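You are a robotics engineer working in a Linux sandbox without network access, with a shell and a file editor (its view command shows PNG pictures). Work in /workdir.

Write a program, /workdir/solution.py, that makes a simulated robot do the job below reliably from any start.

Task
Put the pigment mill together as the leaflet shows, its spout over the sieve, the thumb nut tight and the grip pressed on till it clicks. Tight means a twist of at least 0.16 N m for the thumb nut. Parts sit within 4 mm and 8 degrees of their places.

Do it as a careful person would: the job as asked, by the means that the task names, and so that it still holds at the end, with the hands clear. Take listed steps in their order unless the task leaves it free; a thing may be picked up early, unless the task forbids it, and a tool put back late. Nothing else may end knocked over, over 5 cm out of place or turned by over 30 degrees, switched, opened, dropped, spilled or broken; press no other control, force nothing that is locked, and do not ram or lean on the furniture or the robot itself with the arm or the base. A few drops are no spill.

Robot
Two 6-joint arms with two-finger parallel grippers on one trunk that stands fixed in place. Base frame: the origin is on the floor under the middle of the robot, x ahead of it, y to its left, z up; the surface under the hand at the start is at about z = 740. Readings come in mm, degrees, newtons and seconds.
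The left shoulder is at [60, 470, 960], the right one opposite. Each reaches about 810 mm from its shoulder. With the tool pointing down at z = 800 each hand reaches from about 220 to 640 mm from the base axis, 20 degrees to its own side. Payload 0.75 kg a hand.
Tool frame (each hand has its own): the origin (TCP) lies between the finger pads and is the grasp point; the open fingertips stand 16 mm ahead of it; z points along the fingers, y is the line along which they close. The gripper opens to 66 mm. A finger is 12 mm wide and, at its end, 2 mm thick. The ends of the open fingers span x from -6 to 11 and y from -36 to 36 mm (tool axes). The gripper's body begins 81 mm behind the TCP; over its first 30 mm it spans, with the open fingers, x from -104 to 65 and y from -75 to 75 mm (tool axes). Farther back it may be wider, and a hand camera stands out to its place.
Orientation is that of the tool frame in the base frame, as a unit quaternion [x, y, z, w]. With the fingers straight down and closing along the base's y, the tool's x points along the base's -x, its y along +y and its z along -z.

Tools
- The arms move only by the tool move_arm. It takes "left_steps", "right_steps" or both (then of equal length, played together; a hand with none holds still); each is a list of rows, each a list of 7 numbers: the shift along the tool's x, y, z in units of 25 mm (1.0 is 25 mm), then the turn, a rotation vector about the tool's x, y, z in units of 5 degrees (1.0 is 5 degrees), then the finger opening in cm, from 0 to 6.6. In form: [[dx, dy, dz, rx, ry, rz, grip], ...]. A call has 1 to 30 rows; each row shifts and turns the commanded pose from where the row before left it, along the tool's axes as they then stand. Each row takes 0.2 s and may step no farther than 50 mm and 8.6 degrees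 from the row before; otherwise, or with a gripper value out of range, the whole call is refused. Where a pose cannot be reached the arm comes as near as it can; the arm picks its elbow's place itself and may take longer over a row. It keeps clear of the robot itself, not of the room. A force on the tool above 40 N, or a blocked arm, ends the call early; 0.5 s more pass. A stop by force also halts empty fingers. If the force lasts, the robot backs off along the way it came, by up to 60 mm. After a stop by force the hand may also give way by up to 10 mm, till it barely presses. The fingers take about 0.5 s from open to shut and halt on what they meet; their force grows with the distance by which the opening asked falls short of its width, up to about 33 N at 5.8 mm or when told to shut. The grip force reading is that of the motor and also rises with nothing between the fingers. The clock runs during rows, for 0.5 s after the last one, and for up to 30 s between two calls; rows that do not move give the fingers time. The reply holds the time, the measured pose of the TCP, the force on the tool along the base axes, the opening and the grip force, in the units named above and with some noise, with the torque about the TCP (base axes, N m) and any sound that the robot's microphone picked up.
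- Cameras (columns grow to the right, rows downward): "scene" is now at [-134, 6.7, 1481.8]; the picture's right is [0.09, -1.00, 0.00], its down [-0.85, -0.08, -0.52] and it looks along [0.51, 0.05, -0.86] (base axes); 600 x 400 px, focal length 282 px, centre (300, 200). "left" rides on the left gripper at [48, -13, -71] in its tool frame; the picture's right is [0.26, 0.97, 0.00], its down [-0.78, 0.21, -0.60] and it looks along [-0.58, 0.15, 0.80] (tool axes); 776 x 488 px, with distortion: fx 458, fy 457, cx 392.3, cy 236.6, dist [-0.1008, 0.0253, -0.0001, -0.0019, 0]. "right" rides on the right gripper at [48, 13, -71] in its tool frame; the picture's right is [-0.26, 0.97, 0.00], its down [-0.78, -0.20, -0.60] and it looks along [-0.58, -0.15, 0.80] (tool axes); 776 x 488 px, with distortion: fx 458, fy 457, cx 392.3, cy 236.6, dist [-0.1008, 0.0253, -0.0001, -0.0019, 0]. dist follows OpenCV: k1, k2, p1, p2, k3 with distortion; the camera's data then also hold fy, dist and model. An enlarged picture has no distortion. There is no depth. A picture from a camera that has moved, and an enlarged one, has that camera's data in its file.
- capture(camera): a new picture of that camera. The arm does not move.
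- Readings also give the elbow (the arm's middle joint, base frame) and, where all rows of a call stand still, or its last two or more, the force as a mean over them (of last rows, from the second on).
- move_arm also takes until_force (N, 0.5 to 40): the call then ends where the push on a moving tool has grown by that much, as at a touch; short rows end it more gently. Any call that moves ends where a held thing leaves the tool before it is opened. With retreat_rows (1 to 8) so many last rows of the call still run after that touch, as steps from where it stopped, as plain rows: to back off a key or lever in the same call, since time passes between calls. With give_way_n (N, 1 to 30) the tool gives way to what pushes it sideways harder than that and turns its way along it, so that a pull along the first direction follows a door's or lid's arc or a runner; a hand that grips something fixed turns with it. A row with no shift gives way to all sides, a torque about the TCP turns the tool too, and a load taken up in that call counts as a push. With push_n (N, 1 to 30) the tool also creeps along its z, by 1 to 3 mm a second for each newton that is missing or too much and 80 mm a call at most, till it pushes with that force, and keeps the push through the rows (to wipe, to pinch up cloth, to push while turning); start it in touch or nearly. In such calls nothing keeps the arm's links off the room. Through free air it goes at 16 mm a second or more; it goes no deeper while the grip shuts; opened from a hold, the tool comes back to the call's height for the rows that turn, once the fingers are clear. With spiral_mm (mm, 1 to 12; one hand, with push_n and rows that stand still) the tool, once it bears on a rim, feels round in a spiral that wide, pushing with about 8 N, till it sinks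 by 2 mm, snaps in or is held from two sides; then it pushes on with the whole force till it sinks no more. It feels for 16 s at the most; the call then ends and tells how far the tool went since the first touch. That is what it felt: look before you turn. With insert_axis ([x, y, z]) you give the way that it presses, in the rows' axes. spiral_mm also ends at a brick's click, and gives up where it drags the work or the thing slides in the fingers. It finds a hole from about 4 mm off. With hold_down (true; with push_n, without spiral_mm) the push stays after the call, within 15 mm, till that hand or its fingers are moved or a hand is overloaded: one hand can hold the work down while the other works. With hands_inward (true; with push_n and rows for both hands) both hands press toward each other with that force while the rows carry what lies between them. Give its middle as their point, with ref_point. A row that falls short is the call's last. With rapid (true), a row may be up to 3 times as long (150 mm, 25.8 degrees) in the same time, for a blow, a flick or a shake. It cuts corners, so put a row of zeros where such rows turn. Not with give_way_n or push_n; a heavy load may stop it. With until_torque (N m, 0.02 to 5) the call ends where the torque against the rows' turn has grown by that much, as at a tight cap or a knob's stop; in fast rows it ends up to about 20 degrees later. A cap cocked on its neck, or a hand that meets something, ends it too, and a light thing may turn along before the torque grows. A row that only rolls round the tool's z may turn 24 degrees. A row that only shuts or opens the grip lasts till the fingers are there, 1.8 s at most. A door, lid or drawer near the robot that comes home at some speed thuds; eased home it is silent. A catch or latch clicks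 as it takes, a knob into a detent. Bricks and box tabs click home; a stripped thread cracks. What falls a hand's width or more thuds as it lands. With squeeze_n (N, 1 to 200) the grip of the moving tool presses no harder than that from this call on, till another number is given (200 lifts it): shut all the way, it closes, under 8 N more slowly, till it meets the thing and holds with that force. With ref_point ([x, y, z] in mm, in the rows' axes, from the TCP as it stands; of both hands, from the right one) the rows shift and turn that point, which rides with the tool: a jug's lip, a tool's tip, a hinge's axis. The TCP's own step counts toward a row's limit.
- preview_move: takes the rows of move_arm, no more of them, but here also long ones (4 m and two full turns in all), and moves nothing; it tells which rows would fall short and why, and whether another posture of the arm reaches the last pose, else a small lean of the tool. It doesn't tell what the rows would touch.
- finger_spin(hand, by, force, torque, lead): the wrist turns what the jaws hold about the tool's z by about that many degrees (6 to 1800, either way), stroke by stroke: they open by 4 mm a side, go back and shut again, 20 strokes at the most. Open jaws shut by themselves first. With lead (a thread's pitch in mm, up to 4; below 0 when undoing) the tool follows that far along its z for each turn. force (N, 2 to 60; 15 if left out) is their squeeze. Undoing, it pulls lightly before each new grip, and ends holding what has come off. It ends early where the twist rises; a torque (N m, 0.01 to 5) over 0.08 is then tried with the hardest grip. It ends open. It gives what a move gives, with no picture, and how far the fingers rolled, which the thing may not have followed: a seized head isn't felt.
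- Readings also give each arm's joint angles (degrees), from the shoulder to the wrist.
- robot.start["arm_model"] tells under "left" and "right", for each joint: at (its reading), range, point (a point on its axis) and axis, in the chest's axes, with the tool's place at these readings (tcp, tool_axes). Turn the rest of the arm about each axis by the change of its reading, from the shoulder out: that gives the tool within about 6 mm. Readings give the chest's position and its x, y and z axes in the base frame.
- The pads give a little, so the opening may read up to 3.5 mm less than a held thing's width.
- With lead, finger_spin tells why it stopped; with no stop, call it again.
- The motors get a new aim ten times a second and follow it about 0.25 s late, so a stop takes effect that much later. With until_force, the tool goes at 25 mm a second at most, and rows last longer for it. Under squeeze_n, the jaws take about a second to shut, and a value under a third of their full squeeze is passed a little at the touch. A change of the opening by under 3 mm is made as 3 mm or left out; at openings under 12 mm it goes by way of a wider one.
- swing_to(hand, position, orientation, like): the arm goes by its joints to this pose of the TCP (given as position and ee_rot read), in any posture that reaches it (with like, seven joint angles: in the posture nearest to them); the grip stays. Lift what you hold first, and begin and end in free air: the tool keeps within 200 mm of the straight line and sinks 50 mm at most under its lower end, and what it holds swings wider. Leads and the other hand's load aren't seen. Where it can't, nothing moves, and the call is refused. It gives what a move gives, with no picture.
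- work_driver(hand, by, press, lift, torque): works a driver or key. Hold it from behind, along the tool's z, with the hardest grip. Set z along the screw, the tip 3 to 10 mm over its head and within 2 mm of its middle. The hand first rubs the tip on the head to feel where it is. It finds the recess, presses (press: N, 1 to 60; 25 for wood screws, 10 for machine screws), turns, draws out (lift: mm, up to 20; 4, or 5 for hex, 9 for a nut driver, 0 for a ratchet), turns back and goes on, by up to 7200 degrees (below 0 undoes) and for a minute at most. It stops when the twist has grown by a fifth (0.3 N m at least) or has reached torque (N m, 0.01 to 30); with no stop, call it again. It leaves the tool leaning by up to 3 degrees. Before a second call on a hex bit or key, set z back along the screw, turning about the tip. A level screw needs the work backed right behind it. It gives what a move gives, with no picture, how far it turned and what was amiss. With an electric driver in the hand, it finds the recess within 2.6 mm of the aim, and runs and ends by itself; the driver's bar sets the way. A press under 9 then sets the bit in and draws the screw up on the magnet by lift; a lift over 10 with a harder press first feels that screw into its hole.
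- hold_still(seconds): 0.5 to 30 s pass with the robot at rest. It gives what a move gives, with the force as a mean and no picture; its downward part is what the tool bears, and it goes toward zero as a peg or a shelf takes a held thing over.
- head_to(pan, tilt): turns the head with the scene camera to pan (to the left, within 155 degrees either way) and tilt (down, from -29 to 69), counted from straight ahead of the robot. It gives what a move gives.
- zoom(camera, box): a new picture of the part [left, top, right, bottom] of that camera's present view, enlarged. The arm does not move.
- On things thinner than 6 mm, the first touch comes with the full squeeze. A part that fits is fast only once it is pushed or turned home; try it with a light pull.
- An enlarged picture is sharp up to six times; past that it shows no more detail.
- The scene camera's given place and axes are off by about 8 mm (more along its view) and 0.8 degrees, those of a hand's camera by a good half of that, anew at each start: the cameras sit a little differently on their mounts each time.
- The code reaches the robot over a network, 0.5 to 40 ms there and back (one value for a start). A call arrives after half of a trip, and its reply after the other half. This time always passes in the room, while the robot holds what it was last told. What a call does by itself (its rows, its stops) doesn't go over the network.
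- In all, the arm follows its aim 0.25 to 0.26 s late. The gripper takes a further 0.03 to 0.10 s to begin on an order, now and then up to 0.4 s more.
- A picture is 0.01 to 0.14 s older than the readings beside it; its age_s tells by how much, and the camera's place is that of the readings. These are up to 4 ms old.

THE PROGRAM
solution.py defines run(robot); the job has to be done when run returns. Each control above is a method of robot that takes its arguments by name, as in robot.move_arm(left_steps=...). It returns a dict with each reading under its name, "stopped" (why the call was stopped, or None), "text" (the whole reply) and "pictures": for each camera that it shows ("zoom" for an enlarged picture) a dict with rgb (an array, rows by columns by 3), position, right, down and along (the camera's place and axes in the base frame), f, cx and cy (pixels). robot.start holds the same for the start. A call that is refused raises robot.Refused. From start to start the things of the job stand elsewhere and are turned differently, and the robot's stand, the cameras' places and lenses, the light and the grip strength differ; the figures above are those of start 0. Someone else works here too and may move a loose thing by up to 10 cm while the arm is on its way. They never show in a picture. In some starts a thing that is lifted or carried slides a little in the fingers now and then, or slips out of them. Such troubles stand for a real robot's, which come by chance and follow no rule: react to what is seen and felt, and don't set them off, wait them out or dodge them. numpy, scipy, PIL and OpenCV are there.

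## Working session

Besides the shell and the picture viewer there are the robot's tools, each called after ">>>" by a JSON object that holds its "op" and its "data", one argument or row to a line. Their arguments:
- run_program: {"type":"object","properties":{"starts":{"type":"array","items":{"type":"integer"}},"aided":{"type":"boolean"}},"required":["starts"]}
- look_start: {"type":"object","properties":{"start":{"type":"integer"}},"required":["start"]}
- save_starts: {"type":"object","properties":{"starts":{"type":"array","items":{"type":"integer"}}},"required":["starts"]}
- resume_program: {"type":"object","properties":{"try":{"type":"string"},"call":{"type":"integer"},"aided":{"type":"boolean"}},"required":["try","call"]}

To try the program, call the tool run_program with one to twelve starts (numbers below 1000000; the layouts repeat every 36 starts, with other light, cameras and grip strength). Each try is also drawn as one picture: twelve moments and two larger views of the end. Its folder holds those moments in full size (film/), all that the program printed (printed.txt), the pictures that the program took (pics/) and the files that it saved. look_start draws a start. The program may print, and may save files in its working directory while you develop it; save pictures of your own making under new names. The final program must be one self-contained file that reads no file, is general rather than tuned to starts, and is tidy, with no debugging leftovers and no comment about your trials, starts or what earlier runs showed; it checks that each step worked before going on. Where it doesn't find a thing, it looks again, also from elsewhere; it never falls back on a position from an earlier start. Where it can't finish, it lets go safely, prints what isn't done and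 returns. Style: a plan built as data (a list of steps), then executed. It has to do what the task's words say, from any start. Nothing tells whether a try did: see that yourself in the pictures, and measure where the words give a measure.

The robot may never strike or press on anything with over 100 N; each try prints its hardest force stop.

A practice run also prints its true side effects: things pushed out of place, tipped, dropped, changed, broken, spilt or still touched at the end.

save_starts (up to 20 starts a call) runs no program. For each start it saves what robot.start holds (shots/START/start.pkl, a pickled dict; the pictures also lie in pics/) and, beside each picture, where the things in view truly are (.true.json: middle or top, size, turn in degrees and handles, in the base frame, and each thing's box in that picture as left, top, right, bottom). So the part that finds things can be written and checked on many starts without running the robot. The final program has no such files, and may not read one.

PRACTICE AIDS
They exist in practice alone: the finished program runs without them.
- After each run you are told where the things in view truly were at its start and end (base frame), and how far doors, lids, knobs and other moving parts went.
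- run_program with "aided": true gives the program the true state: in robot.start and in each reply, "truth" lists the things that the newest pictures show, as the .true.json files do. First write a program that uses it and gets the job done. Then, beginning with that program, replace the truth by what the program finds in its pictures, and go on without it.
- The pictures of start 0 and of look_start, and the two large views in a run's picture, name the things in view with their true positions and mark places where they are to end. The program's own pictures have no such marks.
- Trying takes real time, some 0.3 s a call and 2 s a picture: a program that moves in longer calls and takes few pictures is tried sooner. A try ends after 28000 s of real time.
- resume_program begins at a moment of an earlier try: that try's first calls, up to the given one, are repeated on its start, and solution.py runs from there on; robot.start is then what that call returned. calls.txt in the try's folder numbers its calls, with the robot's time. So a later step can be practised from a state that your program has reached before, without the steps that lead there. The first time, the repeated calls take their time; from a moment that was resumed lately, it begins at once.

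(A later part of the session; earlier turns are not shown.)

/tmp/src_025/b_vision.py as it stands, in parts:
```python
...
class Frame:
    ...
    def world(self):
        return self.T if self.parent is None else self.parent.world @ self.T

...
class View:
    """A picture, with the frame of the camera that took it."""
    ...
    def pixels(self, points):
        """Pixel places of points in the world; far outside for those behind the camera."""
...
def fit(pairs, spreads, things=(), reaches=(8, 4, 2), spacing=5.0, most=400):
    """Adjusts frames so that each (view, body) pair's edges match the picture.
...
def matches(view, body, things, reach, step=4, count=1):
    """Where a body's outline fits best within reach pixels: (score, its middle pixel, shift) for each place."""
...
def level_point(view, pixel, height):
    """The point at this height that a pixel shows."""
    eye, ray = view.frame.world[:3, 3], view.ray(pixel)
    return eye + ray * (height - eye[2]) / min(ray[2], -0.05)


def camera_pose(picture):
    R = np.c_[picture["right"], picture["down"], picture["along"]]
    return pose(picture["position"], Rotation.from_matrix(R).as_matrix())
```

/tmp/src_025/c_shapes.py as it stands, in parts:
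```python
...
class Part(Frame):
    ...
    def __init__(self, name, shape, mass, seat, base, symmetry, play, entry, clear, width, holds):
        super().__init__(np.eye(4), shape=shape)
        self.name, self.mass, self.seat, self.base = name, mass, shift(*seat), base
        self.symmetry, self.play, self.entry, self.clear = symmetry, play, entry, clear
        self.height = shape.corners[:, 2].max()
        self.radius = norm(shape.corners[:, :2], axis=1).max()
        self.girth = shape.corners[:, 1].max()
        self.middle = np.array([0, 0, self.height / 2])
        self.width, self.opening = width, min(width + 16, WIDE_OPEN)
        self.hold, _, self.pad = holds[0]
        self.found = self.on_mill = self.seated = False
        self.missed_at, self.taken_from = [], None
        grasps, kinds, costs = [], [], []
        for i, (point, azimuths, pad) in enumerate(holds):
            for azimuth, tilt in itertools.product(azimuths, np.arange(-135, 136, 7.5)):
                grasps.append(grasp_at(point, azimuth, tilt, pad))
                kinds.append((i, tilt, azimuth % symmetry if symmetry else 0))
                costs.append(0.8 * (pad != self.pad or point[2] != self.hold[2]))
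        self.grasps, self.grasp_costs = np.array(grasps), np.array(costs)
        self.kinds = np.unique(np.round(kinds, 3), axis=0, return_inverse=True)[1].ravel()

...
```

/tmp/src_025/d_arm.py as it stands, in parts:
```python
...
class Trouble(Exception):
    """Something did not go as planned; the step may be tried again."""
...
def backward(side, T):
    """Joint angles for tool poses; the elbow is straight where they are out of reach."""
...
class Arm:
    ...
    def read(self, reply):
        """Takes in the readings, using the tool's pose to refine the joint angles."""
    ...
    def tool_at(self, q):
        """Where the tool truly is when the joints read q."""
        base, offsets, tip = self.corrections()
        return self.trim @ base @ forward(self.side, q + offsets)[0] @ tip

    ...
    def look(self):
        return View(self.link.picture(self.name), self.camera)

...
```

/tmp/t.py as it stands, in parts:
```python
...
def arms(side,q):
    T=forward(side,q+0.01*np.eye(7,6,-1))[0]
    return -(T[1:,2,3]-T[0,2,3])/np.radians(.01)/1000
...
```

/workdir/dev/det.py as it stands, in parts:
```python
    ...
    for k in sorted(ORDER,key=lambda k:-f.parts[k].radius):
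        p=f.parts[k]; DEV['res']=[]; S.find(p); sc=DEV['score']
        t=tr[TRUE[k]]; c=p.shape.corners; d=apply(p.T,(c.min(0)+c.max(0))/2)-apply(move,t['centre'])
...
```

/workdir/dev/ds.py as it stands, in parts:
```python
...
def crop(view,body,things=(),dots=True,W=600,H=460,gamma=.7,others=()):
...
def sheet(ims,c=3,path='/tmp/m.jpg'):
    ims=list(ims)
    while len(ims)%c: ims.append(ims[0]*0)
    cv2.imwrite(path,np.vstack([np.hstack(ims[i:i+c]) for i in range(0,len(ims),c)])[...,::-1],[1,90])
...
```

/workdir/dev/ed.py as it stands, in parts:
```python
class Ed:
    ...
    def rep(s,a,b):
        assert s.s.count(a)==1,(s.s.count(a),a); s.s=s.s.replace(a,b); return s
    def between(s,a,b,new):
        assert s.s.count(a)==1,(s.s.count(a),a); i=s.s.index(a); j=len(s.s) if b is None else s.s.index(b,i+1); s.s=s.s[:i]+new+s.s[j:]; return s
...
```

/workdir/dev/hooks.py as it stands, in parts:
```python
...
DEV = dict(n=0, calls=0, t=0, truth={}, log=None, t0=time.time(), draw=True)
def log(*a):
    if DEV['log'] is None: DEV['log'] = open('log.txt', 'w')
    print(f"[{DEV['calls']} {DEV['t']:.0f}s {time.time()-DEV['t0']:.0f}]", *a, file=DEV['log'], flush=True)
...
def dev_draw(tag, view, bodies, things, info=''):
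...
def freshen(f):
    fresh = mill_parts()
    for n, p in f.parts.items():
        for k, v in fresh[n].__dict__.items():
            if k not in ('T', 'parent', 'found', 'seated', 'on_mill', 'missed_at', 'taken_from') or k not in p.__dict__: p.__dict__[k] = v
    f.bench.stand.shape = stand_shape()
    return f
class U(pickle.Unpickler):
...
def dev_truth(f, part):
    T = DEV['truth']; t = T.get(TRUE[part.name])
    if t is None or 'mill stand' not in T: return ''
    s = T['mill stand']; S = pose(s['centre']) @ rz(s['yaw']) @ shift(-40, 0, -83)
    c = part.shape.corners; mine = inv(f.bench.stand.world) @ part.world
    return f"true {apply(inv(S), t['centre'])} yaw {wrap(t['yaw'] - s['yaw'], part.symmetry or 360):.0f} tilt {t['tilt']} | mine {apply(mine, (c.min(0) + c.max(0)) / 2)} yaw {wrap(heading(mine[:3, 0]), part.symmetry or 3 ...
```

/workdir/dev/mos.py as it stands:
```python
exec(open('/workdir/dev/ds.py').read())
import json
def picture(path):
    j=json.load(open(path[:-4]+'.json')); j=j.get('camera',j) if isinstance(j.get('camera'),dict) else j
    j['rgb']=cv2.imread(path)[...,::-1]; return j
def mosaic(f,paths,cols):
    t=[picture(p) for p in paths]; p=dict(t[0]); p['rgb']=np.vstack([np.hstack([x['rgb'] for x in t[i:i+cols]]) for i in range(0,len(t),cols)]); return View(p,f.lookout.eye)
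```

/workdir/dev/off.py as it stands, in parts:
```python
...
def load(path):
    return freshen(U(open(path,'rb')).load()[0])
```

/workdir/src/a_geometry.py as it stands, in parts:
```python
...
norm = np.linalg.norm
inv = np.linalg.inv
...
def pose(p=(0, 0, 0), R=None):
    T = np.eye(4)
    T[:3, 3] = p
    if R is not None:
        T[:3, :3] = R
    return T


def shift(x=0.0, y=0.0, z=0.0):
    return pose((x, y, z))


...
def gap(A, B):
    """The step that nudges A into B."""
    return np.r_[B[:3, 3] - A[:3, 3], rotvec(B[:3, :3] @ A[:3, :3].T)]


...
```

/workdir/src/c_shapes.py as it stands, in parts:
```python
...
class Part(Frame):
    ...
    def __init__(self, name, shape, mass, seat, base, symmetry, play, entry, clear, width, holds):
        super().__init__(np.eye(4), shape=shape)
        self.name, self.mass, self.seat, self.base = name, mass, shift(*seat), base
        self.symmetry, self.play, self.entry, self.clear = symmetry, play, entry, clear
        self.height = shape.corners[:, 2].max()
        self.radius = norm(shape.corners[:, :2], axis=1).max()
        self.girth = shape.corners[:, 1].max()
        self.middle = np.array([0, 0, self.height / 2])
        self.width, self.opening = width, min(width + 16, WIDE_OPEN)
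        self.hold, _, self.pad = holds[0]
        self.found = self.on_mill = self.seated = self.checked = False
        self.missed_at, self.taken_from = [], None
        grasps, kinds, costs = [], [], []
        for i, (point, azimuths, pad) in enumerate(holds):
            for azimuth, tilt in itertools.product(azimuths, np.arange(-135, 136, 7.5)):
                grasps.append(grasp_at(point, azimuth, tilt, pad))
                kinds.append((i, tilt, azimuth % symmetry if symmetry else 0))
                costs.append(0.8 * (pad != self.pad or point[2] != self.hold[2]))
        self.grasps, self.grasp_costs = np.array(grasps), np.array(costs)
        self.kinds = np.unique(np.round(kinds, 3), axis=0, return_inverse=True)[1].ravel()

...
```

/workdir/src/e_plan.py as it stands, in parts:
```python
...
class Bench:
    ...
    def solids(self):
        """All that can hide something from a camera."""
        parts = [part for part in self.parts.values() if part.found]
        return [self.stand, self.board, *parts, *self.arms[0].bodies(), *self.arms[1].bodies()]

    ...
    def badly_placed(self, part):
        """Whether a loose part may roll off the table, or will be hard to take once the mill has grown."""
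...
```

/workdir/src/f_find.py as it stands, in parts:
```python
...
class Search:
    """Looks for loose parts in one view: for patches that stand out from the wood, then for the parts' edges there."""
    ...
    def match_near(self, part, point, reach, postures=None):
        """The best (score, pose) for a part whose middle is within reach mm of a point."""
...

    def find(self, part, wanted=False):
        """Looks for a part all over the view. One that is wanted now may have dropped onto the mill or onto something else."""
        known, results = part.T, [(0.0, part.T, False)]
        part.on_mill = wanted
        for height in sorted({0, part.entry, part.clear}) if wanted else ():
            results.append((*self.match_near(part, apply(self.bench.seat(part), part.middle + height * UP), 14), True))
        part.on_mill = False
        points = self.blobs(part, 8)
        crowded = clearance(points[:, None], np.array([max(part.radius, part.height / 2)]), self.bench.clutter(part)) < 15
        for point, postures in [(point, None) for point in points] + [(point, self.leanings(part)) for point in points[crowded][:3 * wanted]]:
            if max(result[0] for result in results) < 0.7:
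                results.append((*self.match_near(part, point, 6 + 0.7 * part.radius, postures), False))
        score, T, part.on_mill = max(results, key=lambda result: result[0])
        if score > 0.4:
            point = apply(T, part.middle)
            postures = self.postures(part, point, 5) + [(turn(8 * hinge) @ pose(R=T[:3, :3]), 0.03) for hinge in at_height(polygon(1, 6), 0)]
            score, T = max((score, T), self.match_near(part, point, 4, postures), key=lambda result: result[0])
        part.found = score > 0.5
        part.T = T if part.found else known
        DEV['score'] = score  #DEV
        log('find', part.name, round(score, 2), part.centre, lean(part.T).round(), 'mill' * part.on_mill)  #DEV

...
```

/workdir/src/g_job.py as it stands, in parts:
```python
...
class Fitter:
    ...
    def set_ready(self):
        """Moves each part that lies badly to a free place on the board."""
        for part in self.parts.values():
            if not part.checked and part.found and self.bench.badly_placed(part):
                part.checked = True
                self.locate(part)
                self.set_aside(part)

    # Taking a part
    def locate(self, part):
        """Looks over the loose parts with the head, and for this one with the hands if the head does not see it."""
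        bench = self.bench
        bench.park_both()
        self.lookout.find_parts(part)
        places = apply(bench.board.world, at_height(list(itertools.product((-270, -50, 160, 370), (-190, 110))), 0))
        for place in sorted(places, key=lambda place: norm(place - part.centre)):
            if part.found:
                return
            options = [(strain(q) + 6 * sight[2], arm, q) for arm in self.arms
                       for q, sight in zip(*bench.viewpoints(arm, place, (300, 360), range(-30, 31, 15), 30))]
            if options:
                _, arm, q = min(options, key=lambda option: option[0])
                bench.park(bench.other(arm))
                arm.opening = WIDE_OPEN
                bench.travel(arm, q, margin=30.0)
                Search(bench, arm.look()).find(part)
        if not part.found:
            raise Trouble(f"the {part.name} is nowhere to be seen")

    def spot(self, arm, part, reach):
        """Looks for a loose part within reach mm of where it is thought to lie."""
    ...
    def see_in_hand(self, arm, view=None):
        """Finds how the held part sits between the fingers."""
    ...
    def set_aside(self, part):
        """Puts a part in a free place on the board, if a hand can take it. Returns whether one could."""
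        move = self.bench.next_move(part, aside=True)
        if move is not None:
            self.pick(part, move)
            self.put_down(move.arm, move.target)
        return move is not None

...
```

View /tmp/m.jpg

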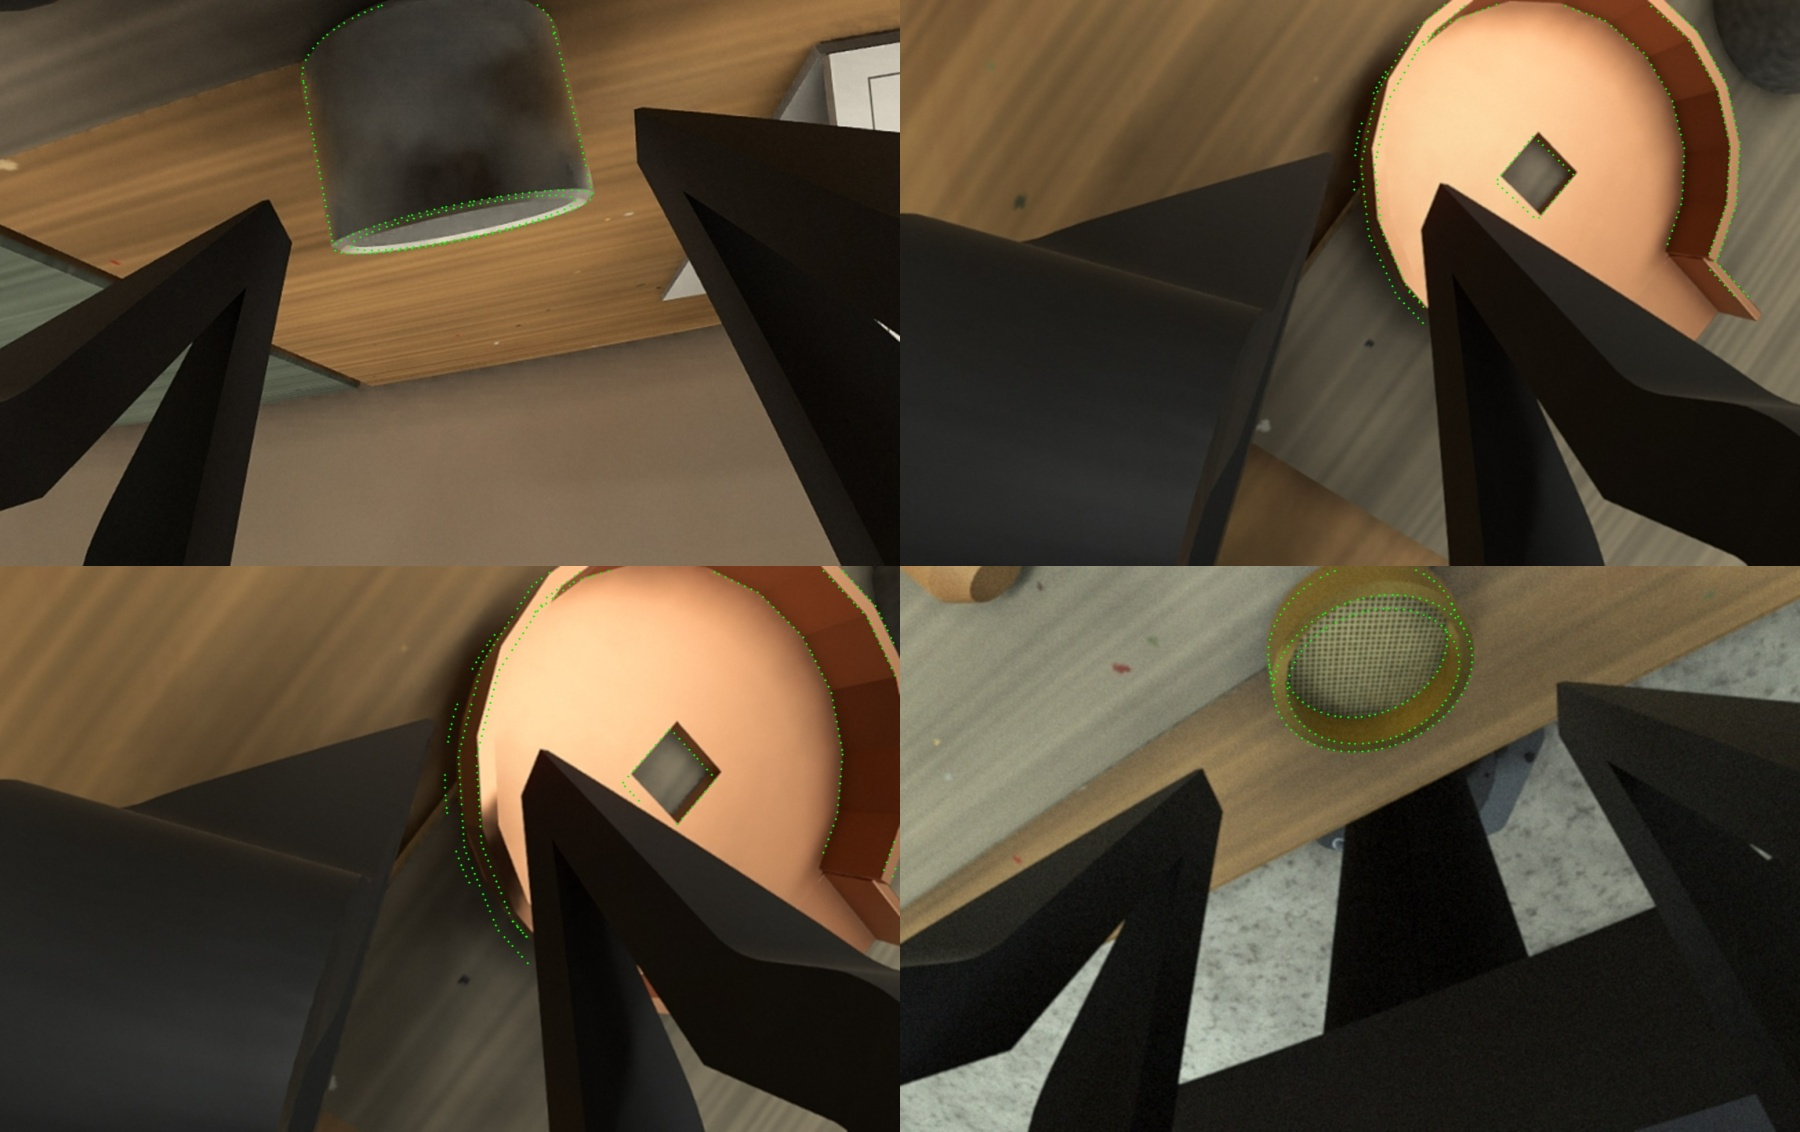

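```bash
cd /workdir && cat src/b_vision.py | sed -n 95,239p; grep -n "left\|right" runs/025_start43/calls.txt | sed -n 1,3p | cut -c1-200; ls runs/025_start43/ runs/025_start46; grep -n "CHECKPOINT" runs/025_start43/log.txt runs/025_start46/log.txt | cut -c1-100 | head -20
```

```text
    points = apply(T, own)
    pixels = view.pixels(points)
    run = view.pixels(points + tangents @ T[:3, :3].T * Shape.SPACING) - pixels
    length = norm(run, axis=1) * view.inside(pixels, border)
    spacing = max(spacing, length.sum() / (1.5 * most))
    walked = np.floor(np.cumsum(length) / spacing)
    keep = np.flatnonzero(np.diff(walked, prepend=0) > 0)
    keep = keep[visible_from(view.frame.world[:3, 3], points[keep], [body] + [o for o in others if o is not body], body)]
    tangents, apart = run[keep] / length[keep, None], pixels[keep] - pixels[keep, None]
    along, across = np.einsum("ijk,ik->ij", apart, tangents), np.einsum("ijk,ik->ij", apart, tangents[:, ::-1] * (1, -1))
    crowd = (np.maximum(1 - np.abs(along) / spacing, 0) * (np.abs(across) < 1.5)).sum(1)
    return own[keep], pixels[keep], tangents[:, ::-1] * (1, -1), weights[keep] / crowd


def edge_peaks(view, pixels, normals, reach):
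    """Along each normal: the offsets and the strengths (0 to 1) of the edges found."""
    offsets = np.arange(-reach - 2, reach + 2.1, 0.5)
    sideways = normals[:, ::-1] * (1, -1)
    grid = (pixels[:, None, None] + normals[:, None, None] * offsets[:, None, None]
            + sideways[:, None, None] * np.array([-2.0, -0.7, 0.7, 2.0])[:, None])
    tones = view.sample(view.tones, grid)
    profile = tones.mean(2)
    slope = norm(profile[:, 3:] - profile[:, :-3], axis=2) / 1.5
    skew = norm(tones[:, :, 3] - tones[:, :, 0], axis=2)[:, 2:-3] / 4
    left, middle, right = slope[:, :-2], slope[:, 1:-1], slope[:, 2:]
    peak = (middle > left) & (middle >= right)
    between = 0.25 * (left - right) / np.minimum(left - 2 * middle + right, -1e-9)
    strength = peak * middle ** 2 / (middle ** 2 + 0.022 ** 2 + 5 * skew ** 2)
    best = np.argsort(-strength, axis=1)[:, :max(2, min(6, int(reach)))]
    places = offsets[2:-3] + 0.25 + np.clip(between, -0.25, 0.25)
    return np.take_along_axis(places, best, 1), np.take_along_axis(strength, best, 1)


def fit(pairs, spreads, things=(), reaches=(8, 4, 2), spacing=5.0, most=400):
    """Adjusts frames so that each (view, body) pair's edges match the picture.

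    spreads tells for each frame how far it may be off: (mm, degrees), or six values.
    Returns each pair's share of matched edges and its count of samples."""
    loose, expected, size = list(spreads), [frame.T for frame in spreads], 6 * len(spreads)
    stiffness = np.concatenate([np.repeat(s, 6 // len(s)) for s in spreads.values()] + [[]]) ** -2.0
    scores = []
    for reach in reaches:
        terms = []
        for view, body in pairs:
            own, pixels, normals, weights = outline(view, body, things, spacing, most)
            if len(own) < 4:
                terms.append(None)
                continue
            points = apply(body.world, own)
            slope = np.stack([((view.pixels(points + 0.01 * d) - pixels) * normals).sum(1) for d in np.eye(3)], 1) * 100
            J = np.zeros((len(own), size))
            for i, frame in enumerate(loose):
                sign = (frame in body.chain()) - (frame in view.frame.chain())
                axes = np.eye(3) if frame.parent is None else frame.parent.world[:3, :3]
                lever = np.radians(np.cross(points - frame.world[:3, 3], slope))
                J[:, 6 * i:6 * i + 6] = sign * np.c_[slope @ axes, lever @ axes]
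            terms.append((J, weights, *edge_peaks(view, pixels, normals, reach)))
        drift = np.concatenate([gap(T, frame.T) for T, frame in zip(expected, loose)] + [[]])
        step = np.zeros(size)
        for width in np.geomspace(0.6 * reach, max(0.2 * reach, 0.55), 7):
            H, g, scores = np.diag(stiffness), -stiffness * drift, []
            for term in terms:
                if term is None:
                    scores.append((0.0, 0))
                    continue
                J, weights, places, strength = term
                miss = places - (J @ step)[:, None]
                pull = strength ** 2 * np.exp(-0.5 * (miss / width) ** 2)
                trust = weights[:, None] * pull / (pull.sum(1, keepdims=True) + 0.15) / (1.0 + width ** 2)
                H = H + J.T @ (J * trust.sum(1)[:, None])
                g = g + J.T @ (trust * places).sum(1)
                match = (strength * np.exp(-0.5 * (miss / 1.0) ** 2)).max(1)
                scores.append((float(match @ weights / weights.sum()), len(J)))
            step = np.linalg.solve(H, g)
        for i, frame in enumerate(loose):
            frame.T = nudge(frame.T, step[6 * i:6 * i + 6])
    return scores


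def normal_bins(normals):
    return np.round(np.arctan2(normals[:, 1], normals[:, 0]) / np.pi * View.BINS).astype(int) % View.BINS


def scan(pairs, frame, things, reaches, count):
    """The shifts of a frame, within these reaches along the three axes, at which the pairs' edges match best."""
    steps = np.stack(np.meshgrid(*(np.arange(-reach, reach + 0.1, 0.8) for reach in reaches), indexing="ij"), -1)
    scores = -3 * ((steps / reaches) ** 2).sum(-1)
    for view, body in pairs:
        sign = (frame in body.chain()) - (frame in view.frame.chain())
        if sign:
            own, _, normals, weights = outline(view, body, things, 10, 60)
            maps = np.pad(np.array(view.edge_maps(4)), ((0, 0), (0, 1), (0, 1)))
            cells = np.round(view.pixels(apply(body.world, own) + sign * steps[..., None, :]) / 4)
            x, y = np.moveaxis(np.clip(cells, -1, np.array(maps.shape[:0:-1]) - 1).astype(int), -1, 0)
            scores += maps[normal_bins(normals), y, x] @ weights
    peaks = scores >= maximum_filter(scores, 3)
    return steps[peaks][np.argsort(-scores[peaks])[:count]]


def slide(view, pixels, normals, weights, reach, step):
    """Slides an outline over the picture: the edge scores for all shifts within reach pixels."""
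    maps, n = view.edge_maps(step), int(np.ceil(reach / step))
    height, width = maps[0].shape
    total = np.zeros((2 * n + 1, 2 * n + 1), np.float32)
    for (x, y), b, w in zip((np.round(pixels / step).astype(int) - n).tolist(), normal_bins(normals).tolist(), weights.tolist()):
        x0, y0, x1, y1 = max(x, 0), max(y, 0), min(x + 2 * n + 1, width), min(y + 2 * n + 1, height)
        if x1 > x0 and y1 > y0:
            total[y0 - y:y1 - y, x0 - x:x1 - x] += w * maps[b][y0:y1, x0:x1]
    return total / max(weights.sum(), 1e-6)


def best_shifts(scores, step, count):
    """The highest local peaks of slide's result, as (score, shift in pixels)."""
    rows, columns = np.nonzero(scores >= cv2.dilate(scores, np.ones((5, 5), np.uint8)))
    order = np.argsort(-scores[rows, columns])[:count]
    return [(float(scores[rows[i], columns[i]]), (np.array([columns[i], rows[i]]) - len(scores) // 2) * step)
            for i in order]


def matches(view, body, things, reach, step=4, count=1):
    """Where a body's outline fits best within reach pixels: (score, its middle pixel, shift) for each place."""
    _, pixels, normals, weights = outline(view, body, things, most=250, border=-reach / 2)
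    if len(pixels) < 12:
        return []
    scores = slide(view, pixels, normals, weights, reach, step)
    return [(score, pixels.mean(0), offset) for score, offset in best_shifts(scores, step, count)]


def swing_camera(view, frame, middle, offset):
    """Turns a frame about the camera so that what was expected at a pixel lies at its offset place."""
    eye = pose(view.frame.world[:3, 3])
    frame.T = eye @ turn_onto(view.ray(middle + offset), view.ray(middle)) @ inv(eye) @ frame.T


def level_point(view, pixel, height):
    """The point at this height that a pixel shows."""
    eye, ray = view.frame.world[:3, 3], view.ray(pixel)
    return eye + ray * (height - eye[2]) / min(ray[2], -0.05)


def camera_pose(picture):
    R = np.c_[picture["right"], picture["down"], picture["along"]]
    return pose(picture["position"], Rotation.from_matrix(R).as_matrix())


runs/025_start43/:
c
calls.txt
ck_1.pkl
ck_10.pkl
ck_11.pkl
ck_12.pkl
ck_13.pkl
ck_2.pkl
ck_3.pkl
ck_4.pkl
ck_5.pkl
ck_6.pkl
ck_7.pkl
ck_8.pkl
ck_9.pkl
ck_trouble428.pkl
film
film.png
lag.pkl
log.txt
pics
printed.txt
solution.py
v

runs/025_start46:
c
calls.txt
ck_1.pkl
ck_10.pkl
ck_11.pkl
ck_12.pkl
ck_13.pkl
ck_2.pkl
ck_3.pkl
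ck_4.pkl
ck_5.pkl
ck_6.pkl
ck_7.pkl
ck_8.pkl
ck_9.pkl
ck_trouble93.pkl
film
film.png
lag.pkl
log.txt
pics
printed.txt
solution.py
v
runs/025_start43/log.txt:16:[25 13s 134] CHECKPOINT 1 25
runs/025_start43/log.txt:30:[46 76s 189] CHECKPOINT 2 46
runs/025_start43/log.txt:44:[67 115s 232] CHECKPOINT 3 67
runs/025_start43/log.txt:73:[108 173s 346] CHECKPOINT 4 108
runs/025_start43/log.txt:100:[152 256s 497] CHECKPOINT 5 152
runs/025_start43/log.txt:134:[207 336s 709] CHECKPOINT 6 207
runs/025_start43/log.txt:164:[253 406s 831] CHECKPOINT 7 253
runs/025_start43/log.txt:193:[297 472s 930] CHECKPOINT 8 297
runs/025_start43/log.txt:233:[358 566s 1066] CHECKPOINT 9 358
runs/025_start43/log.txt:260:[402 634s 1167] CHECKPOINT 10 402
runs/025_start43/log.txt:271:[428 674s 1210] CHECKPOINT trouble428 428
runs/025_start43/log.txt:343:[584 963s 1730] CHECKPOINT 11 584
runs/025_start43/log.txt:386:[651 1070s 1896] CHECKPOINT 12 651
runs/025_start43/log.txt:387:[656 1087s 1908] CHECKPOINT 13 656
runs/025_start46/log.txt:15:[33 13s 155] CHECKPOINT 1 33
runs/025_start46/log.txt:29:[54 82s 222] CHECKPOINT 2 54
runs/025_start46/log.txt:43:[75 126s 267] CHECKPOINT 3 75
runs/025_start46/log.txt:49:[93 145s 303] CHECKPOINT trouble93 93
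runs/025_start46/log.txt:78:[135 196s 411] CHECKPOINT 4 135
runs/025_start46/log.txt:104:[182 262s 514] CHECKPOINT 5 182
```

```bash
cd /workdir && python3 - <<'E'
import sys; sys.path.insert(0,'dev')
from ed import Ed
with Ed('src/g_job.py') as e:
    e.between('    def spot(self, arm, part, reach):','    def see_in_hand(', '''    def spot(self, arm, part, reach):
        """Looks for a loose part within reach mm of where it is thought to lie."""
        view, things = arm.look(), self.bench.solids()
        expected, centre = part.T, part.centre
        pixel, results = view.pixels(centre), [(0.0, expected)]

        def best_with(starts, reaches):
            for part.T in starts:
                fit([(view, part)], {part: (4, 4, 4 if part.on_mill else 1.5, 4, 4, 4)}, things, reaches)
                results.append((fit([(view, part)], {part: (2, 2, 1, 2, 2, 2)}, things, (4, 3, 2))[0][0], part.T))
            return max(results, key=lambda result: result[0])

        found = matches(view, part, things, reach * view.f[0] / norm(centre - view.frame.world[:3, 3]), count=3)
        score, T = best_with([pose(level_point(view, pixel + offset, centre[2]) - centre) @ expected for *_, offset in found], (16, 10, 6))
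        if score < 0.5:
            score, T = best_with([Search(self.bench, view).match_near(part, centre, reach)[1]], (6,))
        if 0.35 < score < 0.7:
            starts = [pose(step) @ pose(T[:3, 3], expected[:3, :3]) for step in 4 * np.vstack([np.eye(3), -np.eye(3)])]
            score, T = best_with(starts, (12, 8, 6))
        part.T = T
        dev_draw('spot ' + part.name, view, [part], things, (score, gap(expected, part.T)))  #DEV
        log('  ', dev_truth(self, part))  #DEV
        if score < 0.48:
            part.T, part.found = expected, False
            part.missed_at.append(centre)
            raise Trouble(f"the {part.name} is not where it was")

''')
E
cat dev/ed.py; grep -n "see_in_hand(" src/g_job.py | head -3; sed -n '168p;170p' runs/025_start43/calls.txt | cut -c1-200; ls runs/025_start43/pics | grep -E "^(07[6-9]|16[7-9]|17[01])"; cat runs/025_start43/pics/168_left.json 2>/dev/null | head -c 600
```

```text
class Ed:
    def __init__(s,p): s.p='/workdir/'+p; s.s=open(s.p).read()
    def rep(s,a,b):
        assert s.s.count(a)==1,(s.s.count(a),a); s.s=s.s.replace(a,b); return s
    def between(s,a,b,new):
        assert s.s.count(a)==1,(s.s.count(a),a); i=s.s.index(a); j=len(s.s) if b is None else s.s.index(b,i+1); s.s=s.s[:i]+new+s.s[j:]; return s
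    def __enter__(s): return s
    def __exit__(s,t,*a):
        if t is None: open(s.p,'w').write(s.s)
140:    def see_in_hand(self, arm, view=None):
174:        if self.see_in_hand(arm) < 0.35:
235:                self.see_in_hand(arm, views[0])
168 282.4 s capture
170 284.4 s capture
078_right.json
078_right.png
169_right.json
169_right.png
170_zoom.json
170_zoom.png
171_zoom.json
171_zoom.png
```

```bash
cd /workdir && ls runs/025_start43/pics | grep -E "png" | grep -E "right|left" | sed -n 18,50p | tr '\n' ' '; echo; cat runs/025_start43/pics/078_right.json; echo; grep -E "capture|zoom" runs/025_start43/calls.txt | grep -nE "^(77|79|168|170) "; grep -E "capture|zoom" runs/025_start46/calls.txt | grep -nE "^(154) "; sed -n 1,40p src/b_vision.py
```

```text
073_right.png 075_right.png 078_right.png 092_right.png 094_right.png 099_right.png 105_right.png 109_right.png 121_right.png 126_right.png 145_right.png 147_right.png 151_right.png 159_right.png 164_right.png 169_right.png 175_right.png 194_left.png 196_left.png 202_left.png 208_left.png 212_left.png 216_left.png 222_left.png 229_left.png 234_left.png 251_left.png 254_left.png 258_left.png 263_left.png 268_left.png 272_left.png 278_left.png 
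{"position": [361.9, -124.9, 1079.9], "right": [-0.7132, 0.6975, 0.069], "down": [0.4763, 0.4101, 0.7777], "along": [0.5141, 0.5876, -0.6247], "f": 458.0, "cx": 392.3, "cy": 236.6, "fy": 457.0, "dist": [-0.1008, 0.0253, -0.0001, -0.0019, 0], "model": "radial", "age_s": 0.102}
45:77 122.5 s capture
46:79 124.4 s capture
91:168 282.4 s capture
92:170 284.4 s capture
97:154 223.4 s capture
# ----------------------------------------------------------------------------
# Seeing: shapes are fitted to the edges in pictures
# ----------------------------------------------------------------------------


class Frame:
    """A pose relative to a parent frame, with the shape that stands there."""

    def __init__(self, T, parent=None, shape=None):
        self.T, self.parent, self.shape = T.copy(), parent, shape

    @property
    def world(self):
        return self.T if self.parent is None else self.parent.world @ self.T

    def chain(self):
        return [self] + ([] if self.parent is None else self.parent.chain())


class View:
    """A picture, with the frame of the camera that took it."""

    BINS = 8
    TONE_MIX = np.float32([[0.33, 0.34, 0.33], [1.3, -1.3, 0], [0.6, 0.6, -1.2]])

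    def __init__(self, picture, frame):
        self.frame = frame
        self.rgb = np.asarray(picture["rgb"])[..., :3]
        self.size = np.array(self.rgb.shape[1::-1])
        self.f = np.array([picture["f"], picture.get("fy", picture["f"])], float)
        self.centre = np.array([picture["cx"], picture["cy"]], float) - 0.5
        self.dist = np.array(picture["dist"], float) if picture.get("dist") is not None else np.zeros(5)
        self.tones = cv2.transform(np.log(cv2.GaussianBlur(np.float32(self.rgb) + 25, (0, 0), 0.7)), self.TONE_MIX)
        self.maps = {}

    def pixels(self, points):
        """Pixel places of points in the world; far outside for those behind the camera."""
        p = apply(inv(self.frame.world), points)
        x, y = np.moveaxis(p[..., :2] / np.maximum(p[..., 2:], 1e-3), -1, 0)
        k1, k2, p1, p2, _ = self.dist
```

```bash
cd /workdir && cat > /tmp/sp.py <<'E'
exec(open('/workdir/dev/mos.py').read())
def findpic(run,n):
    v=cv2.resize(cv2.imread(glob.glob(f'{run}/v/{n:03d}_*')[0]),(97,61),interpolation=cv2.INTER_AREA).astype(float)
    ps=glob.glob(run+'/pics/*_left.png')+glob.glob(run+'/pics/*_right.png')
    return min(ps,key=lambda p:np.abs(cv2.resize(cv2.imread(p),(97,61),interpolation=cv2.INTER_AREA)-v).mean())
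ims=[]
for run,ck,n,name,reach in (('runs/025_start43',5,52,'pan',25),('runs/025_start43',5,53,'pan',8),('runs/025_start46',4,36,'sieve',25),('runs/025_start43',3,16,'cup',25),('runs/025_start43',3,17,'cup',8)):
    if reach==25:
        f,_,DEV['truth']=U(open(f'{run}/ck_{ck}.pkl','rb')).load(); freshen(f)
    DEV['draw']=False
    path=findpic(run,n); pic=picture(path); side='left' if 'left' in path else 'right'; arm=f.arms[side=='right']
    p0=picture(glob.glob(f'{run}/pics/*_{side}.png')[0])
    mount=pose((48,13*arm.side,-71),np.array([[-0.26*arm.side,0.97,0],[-0.78,-0.2*arm.side,-0.6],[-0.58,-0.15*arm.side,0.8]]).T); mount[:3,:3]=Rotation.from_matrix(mount[:3,:3]).as_matrix()
    arm.trim=np.eye(4); arm.q=backward(arm.side,camera_pose(pic)@inv(mount)); arm.tool.T=arm.tool_at(arm.q); p=f.parts[name]
    for fi,s in zip(arm.fingers,(-1,1)): fi.T=shift(y=s*p.opening/2)
    v=View(pic,arm.camera); arm.look=lambda:v; t=time.time()
    f.spot(arm,p,reach); print(time.time()-t); ims.append(crop(v,p,W=400,H=320))
sheet(ims,5)
E
python3 /tmp/sp.py
```

```text
[0 0s 3] #1 spot pan 0.86 [-2.69  0.79  1.34 -0.26 -0.12  0.41]
[0 0s 3]    true [-252.   68.   11.] yaw -95 tilt 0 | mine [-253.     68.52   12.19] yaw -95.0 tilt 0.3
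0.717200517654419
[0 0s 5] #2 spot pan 0.83 [-0.07  0.1  -0.01  0.01 -0.02 -0.15]
[0 0s 5]    true [-252.   68.   11.] yaw -95 tilt 0 | mine [-253.13   68.45   12.18] yaw -95.2 tilt 0.3
0.12561655044555664
[0 0s 9] #3 spot sieve 0.76 [-0.79  2.21  1.3   5.84 -0.27  3.06]
[0 0s 9]    true [ 145. -190.    6.] yaw 149 tilt 28 | mine [ 144.2  -191.73    7.42] yaw 90.7 tilt 28.1
0.7230958938598633
[0 0s 12] #4 spot cup 0.66 [-1.04 -1.14  1.12  0.09 -0.61 -0.04]
[0 0s 12]    true [318. 136.  12.] yaw 15 tilt 22 | mine [320.48 133.74  13.35] yaw 89.3 tilt 21.2
0.5584337711334229
[0 0s 15] #5 spot cup 0.52 [ 1.91 -0.52 -0.28 -0.23 -0.91  0.09]
[0 0s 15]    true [318. 136.  12.] yaw 15 tilt 22 | mine [320.95 135.4   13.16] yaw 89.4 tilt 20.3
0.6978063583374023
```

```bash
cd /workdir && python3 - <<'E'
import sys; sys.path.insert(0,'dev')
from ed import Ed
with Ed('src/g_job.py') as e:
    e.rep('''            if not part.checked and part.found and self.bench.badly_placed(part):
                part.checked = True
                self.locate(part)
                self.set_aside(part)
''','''            if part.moves_left and part.found and self.bench.badly_placed(part):
                part.moves_left -= 1
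                self.locate(part)
                self.set_aside(part)
                part.moves_left = 0
''')
    e.rep("Search(bench, arm.look()).find(part)","Search(bench, arm.look()).find(part, wanted=True, least=0.62)")
with Ed('src/c_shapes.py') as e:
    e.rep("self.found = self.on_mill = self.seated = self.checked = False","self.found = self.on_mill = self.seated = False")
    e.rep("self.missed_at, self.taken_from = [], None","self.missed_at, self.taken_from, self.moves_left = [], None, 3")
with Ed('src/f_find.py') as e:
    e.rep("def find(self, part, wanted=False):","def find(self, part, wanted, least=0.5):")
    e.rep("part.found = score > 0.5\n","part.found = score > least\n")
E
sed -i 's/S.find(p);/S.find(p,False);/' dev/det.py; python3 dev/build.py e1; python3 -c "import ast;ast.parse(open('solution.py').read())"; free -m; df -h /workdir | tail -1; du -sh runs; (python3 dev/det.py a 36 37 38 39 40 41 & python3 dev/det.py b 42 43 44 45 46 47; wait) 2>&1 | cut -c1-220
```

```text
               total        used        free      shared  buff/cache   available
Mem:            3984         391        3356          13         478        3593
Swap:              0           0           0
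/dev/vda        252G   11G   71G  13% /
8.4G	runs
36 18s 0.73/0.00/0.54#0 0.83/0.00/0.00#0 0.83/0.40/0.77#1 0.90/0.00/0.68#0 0.92/0.00/0.66#0 0.79/0.00/0.46#0 0.90/0.00/0.83#0 0.74/0.00/0.58#0 0.73/0.00/0.45#0
42 25s 0.72/0.00/0.51#1 0.80/0.00/0.00#0 0.81/0.00/0.00#0 0.86/0.00/0.61#0 0.70/0.28/0.31#0 0.88/0.00/0.63#0 0.84/0.00/0.78#0 0.69/0.35/0.59#0 0.83/0.00/0.51#0
37 17s 0.71/0.00/0.48#2 0.84/0.00/0.55#0 0.77/0.00/0.74#0 0.86/0.00/0.61#0 0.90/0.00/0.66#0 0.89/0.00/0.74#0 0.80/0.00/0.71#0 0.78/0.00/0.52#0 0.80/0.00/0.54#0
43 16s 0.73/0.00/0.53#3 0.82/0.00/0.00#0 0.81/0.00/0.76#0 0.89/0.00/0.65#0 0.91/0.00/0.43#0 0.78/0.00/0.53#0 0.89/0.00/0.83#0 0.76/0.00/0.63#0 0.77/0.31/0.36#2
38 16s 0.70/0.00/0.51#1 0.80/0.00/0.00#0 0.79/0.00/0.74#0 0.81/0.00/0.00#0 0.86/0.24/0.47#1 0.88/0.00/0.62#0 0.86/0.00/0.79#0 0.79/0.00/0.61#0 0.78/0.00/0.42#0
44 18s 0.70/0.17/0.50#0 0.81/0.00/0.00#0 0.76/0.00/0.70#0 0.89/0.00/0.62#0 0.87/0.00/0.57#0 0.89/0.00/0.73#0 0.86/0.00/0.78#0 0.79/0.00/0.63#0 0.74/0.00/0.40#0
39 sieve 0.82 [0.86 0.12 1.  ] other 0.28 alt 0.48 [0.19 1.37 1.32] tilt 29/23 dyaw 0
    other [0.28 0.32 1.  ] [423.94 502.53 753.18] 5.0
39 15s 0.74/0.00/0.53#0 0.86/0.00/0.00#0 0.82/0.00/0.77#0 0.87/0.00/0.65#0 0.82/0.28/0.48#1 0.89/0.00/0.66#0 0.85/0.00/0.78#0 0.78/0.00/0.63#0 0.86/0.00/0.35#0
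45 15s 0.77/0.00/0.52#0 0.86/0.00/0.00#0 0.82/0.00/0.70#0 0.90/0.00/0.62#0 0.91/0.00/0.62#0 0.87/0.00/0.45#0 0.86/0.00/0.78#0 0.74/0.31/0.54#2 0.79/0.00/0.38#0
40 22s 0.74/0.00/0.53#2 0.81/0.14/0.00#0 0.81/0.00/0.75#0 0.90/0.00/0.65#0 0.91/0.00/0.57#0 0.89/0.00/0.64#0 0.89/0.00/0.81#0 0.71/0.37/0.54#1 0.70/0.26/0.55#1
46 15s 0.74/0.00/0.53#1 0.83/0.00/0.00#0 0.77/0.00/0.71#0 0.88/0.00/0.67#0 0.85/0.00/0.49#0 0.88/0.00/0.74#0 0.82/0.00/0.32#0 0.75/0.50/0.49#0 0.84/0.00/0.37#0
47 17s 0.72/0.00/0.52#1 0.81/0.00/0.00#0 0.80/0.00/0.76#0 0.88/0.00/0.66#0 0.93/0.00/0.62#0 0.91/0.00/0.73#0 0.88/0.00/0.79#0 0.76/0.00/0.28#0 0.80/0.00/0.63#0
41 24s 0.69/0.18/0.49#2 0.80/0.00/0.00#0 0.77/0.00/0.72#0 0.77/0.00/0.00#0 0.88/0.00/0.62#0 0.88/0.00/0.64#0 0.82/0.00/0.76#0 0.68/0.45/0.60#0 0.81/0.00/0.37#0
```

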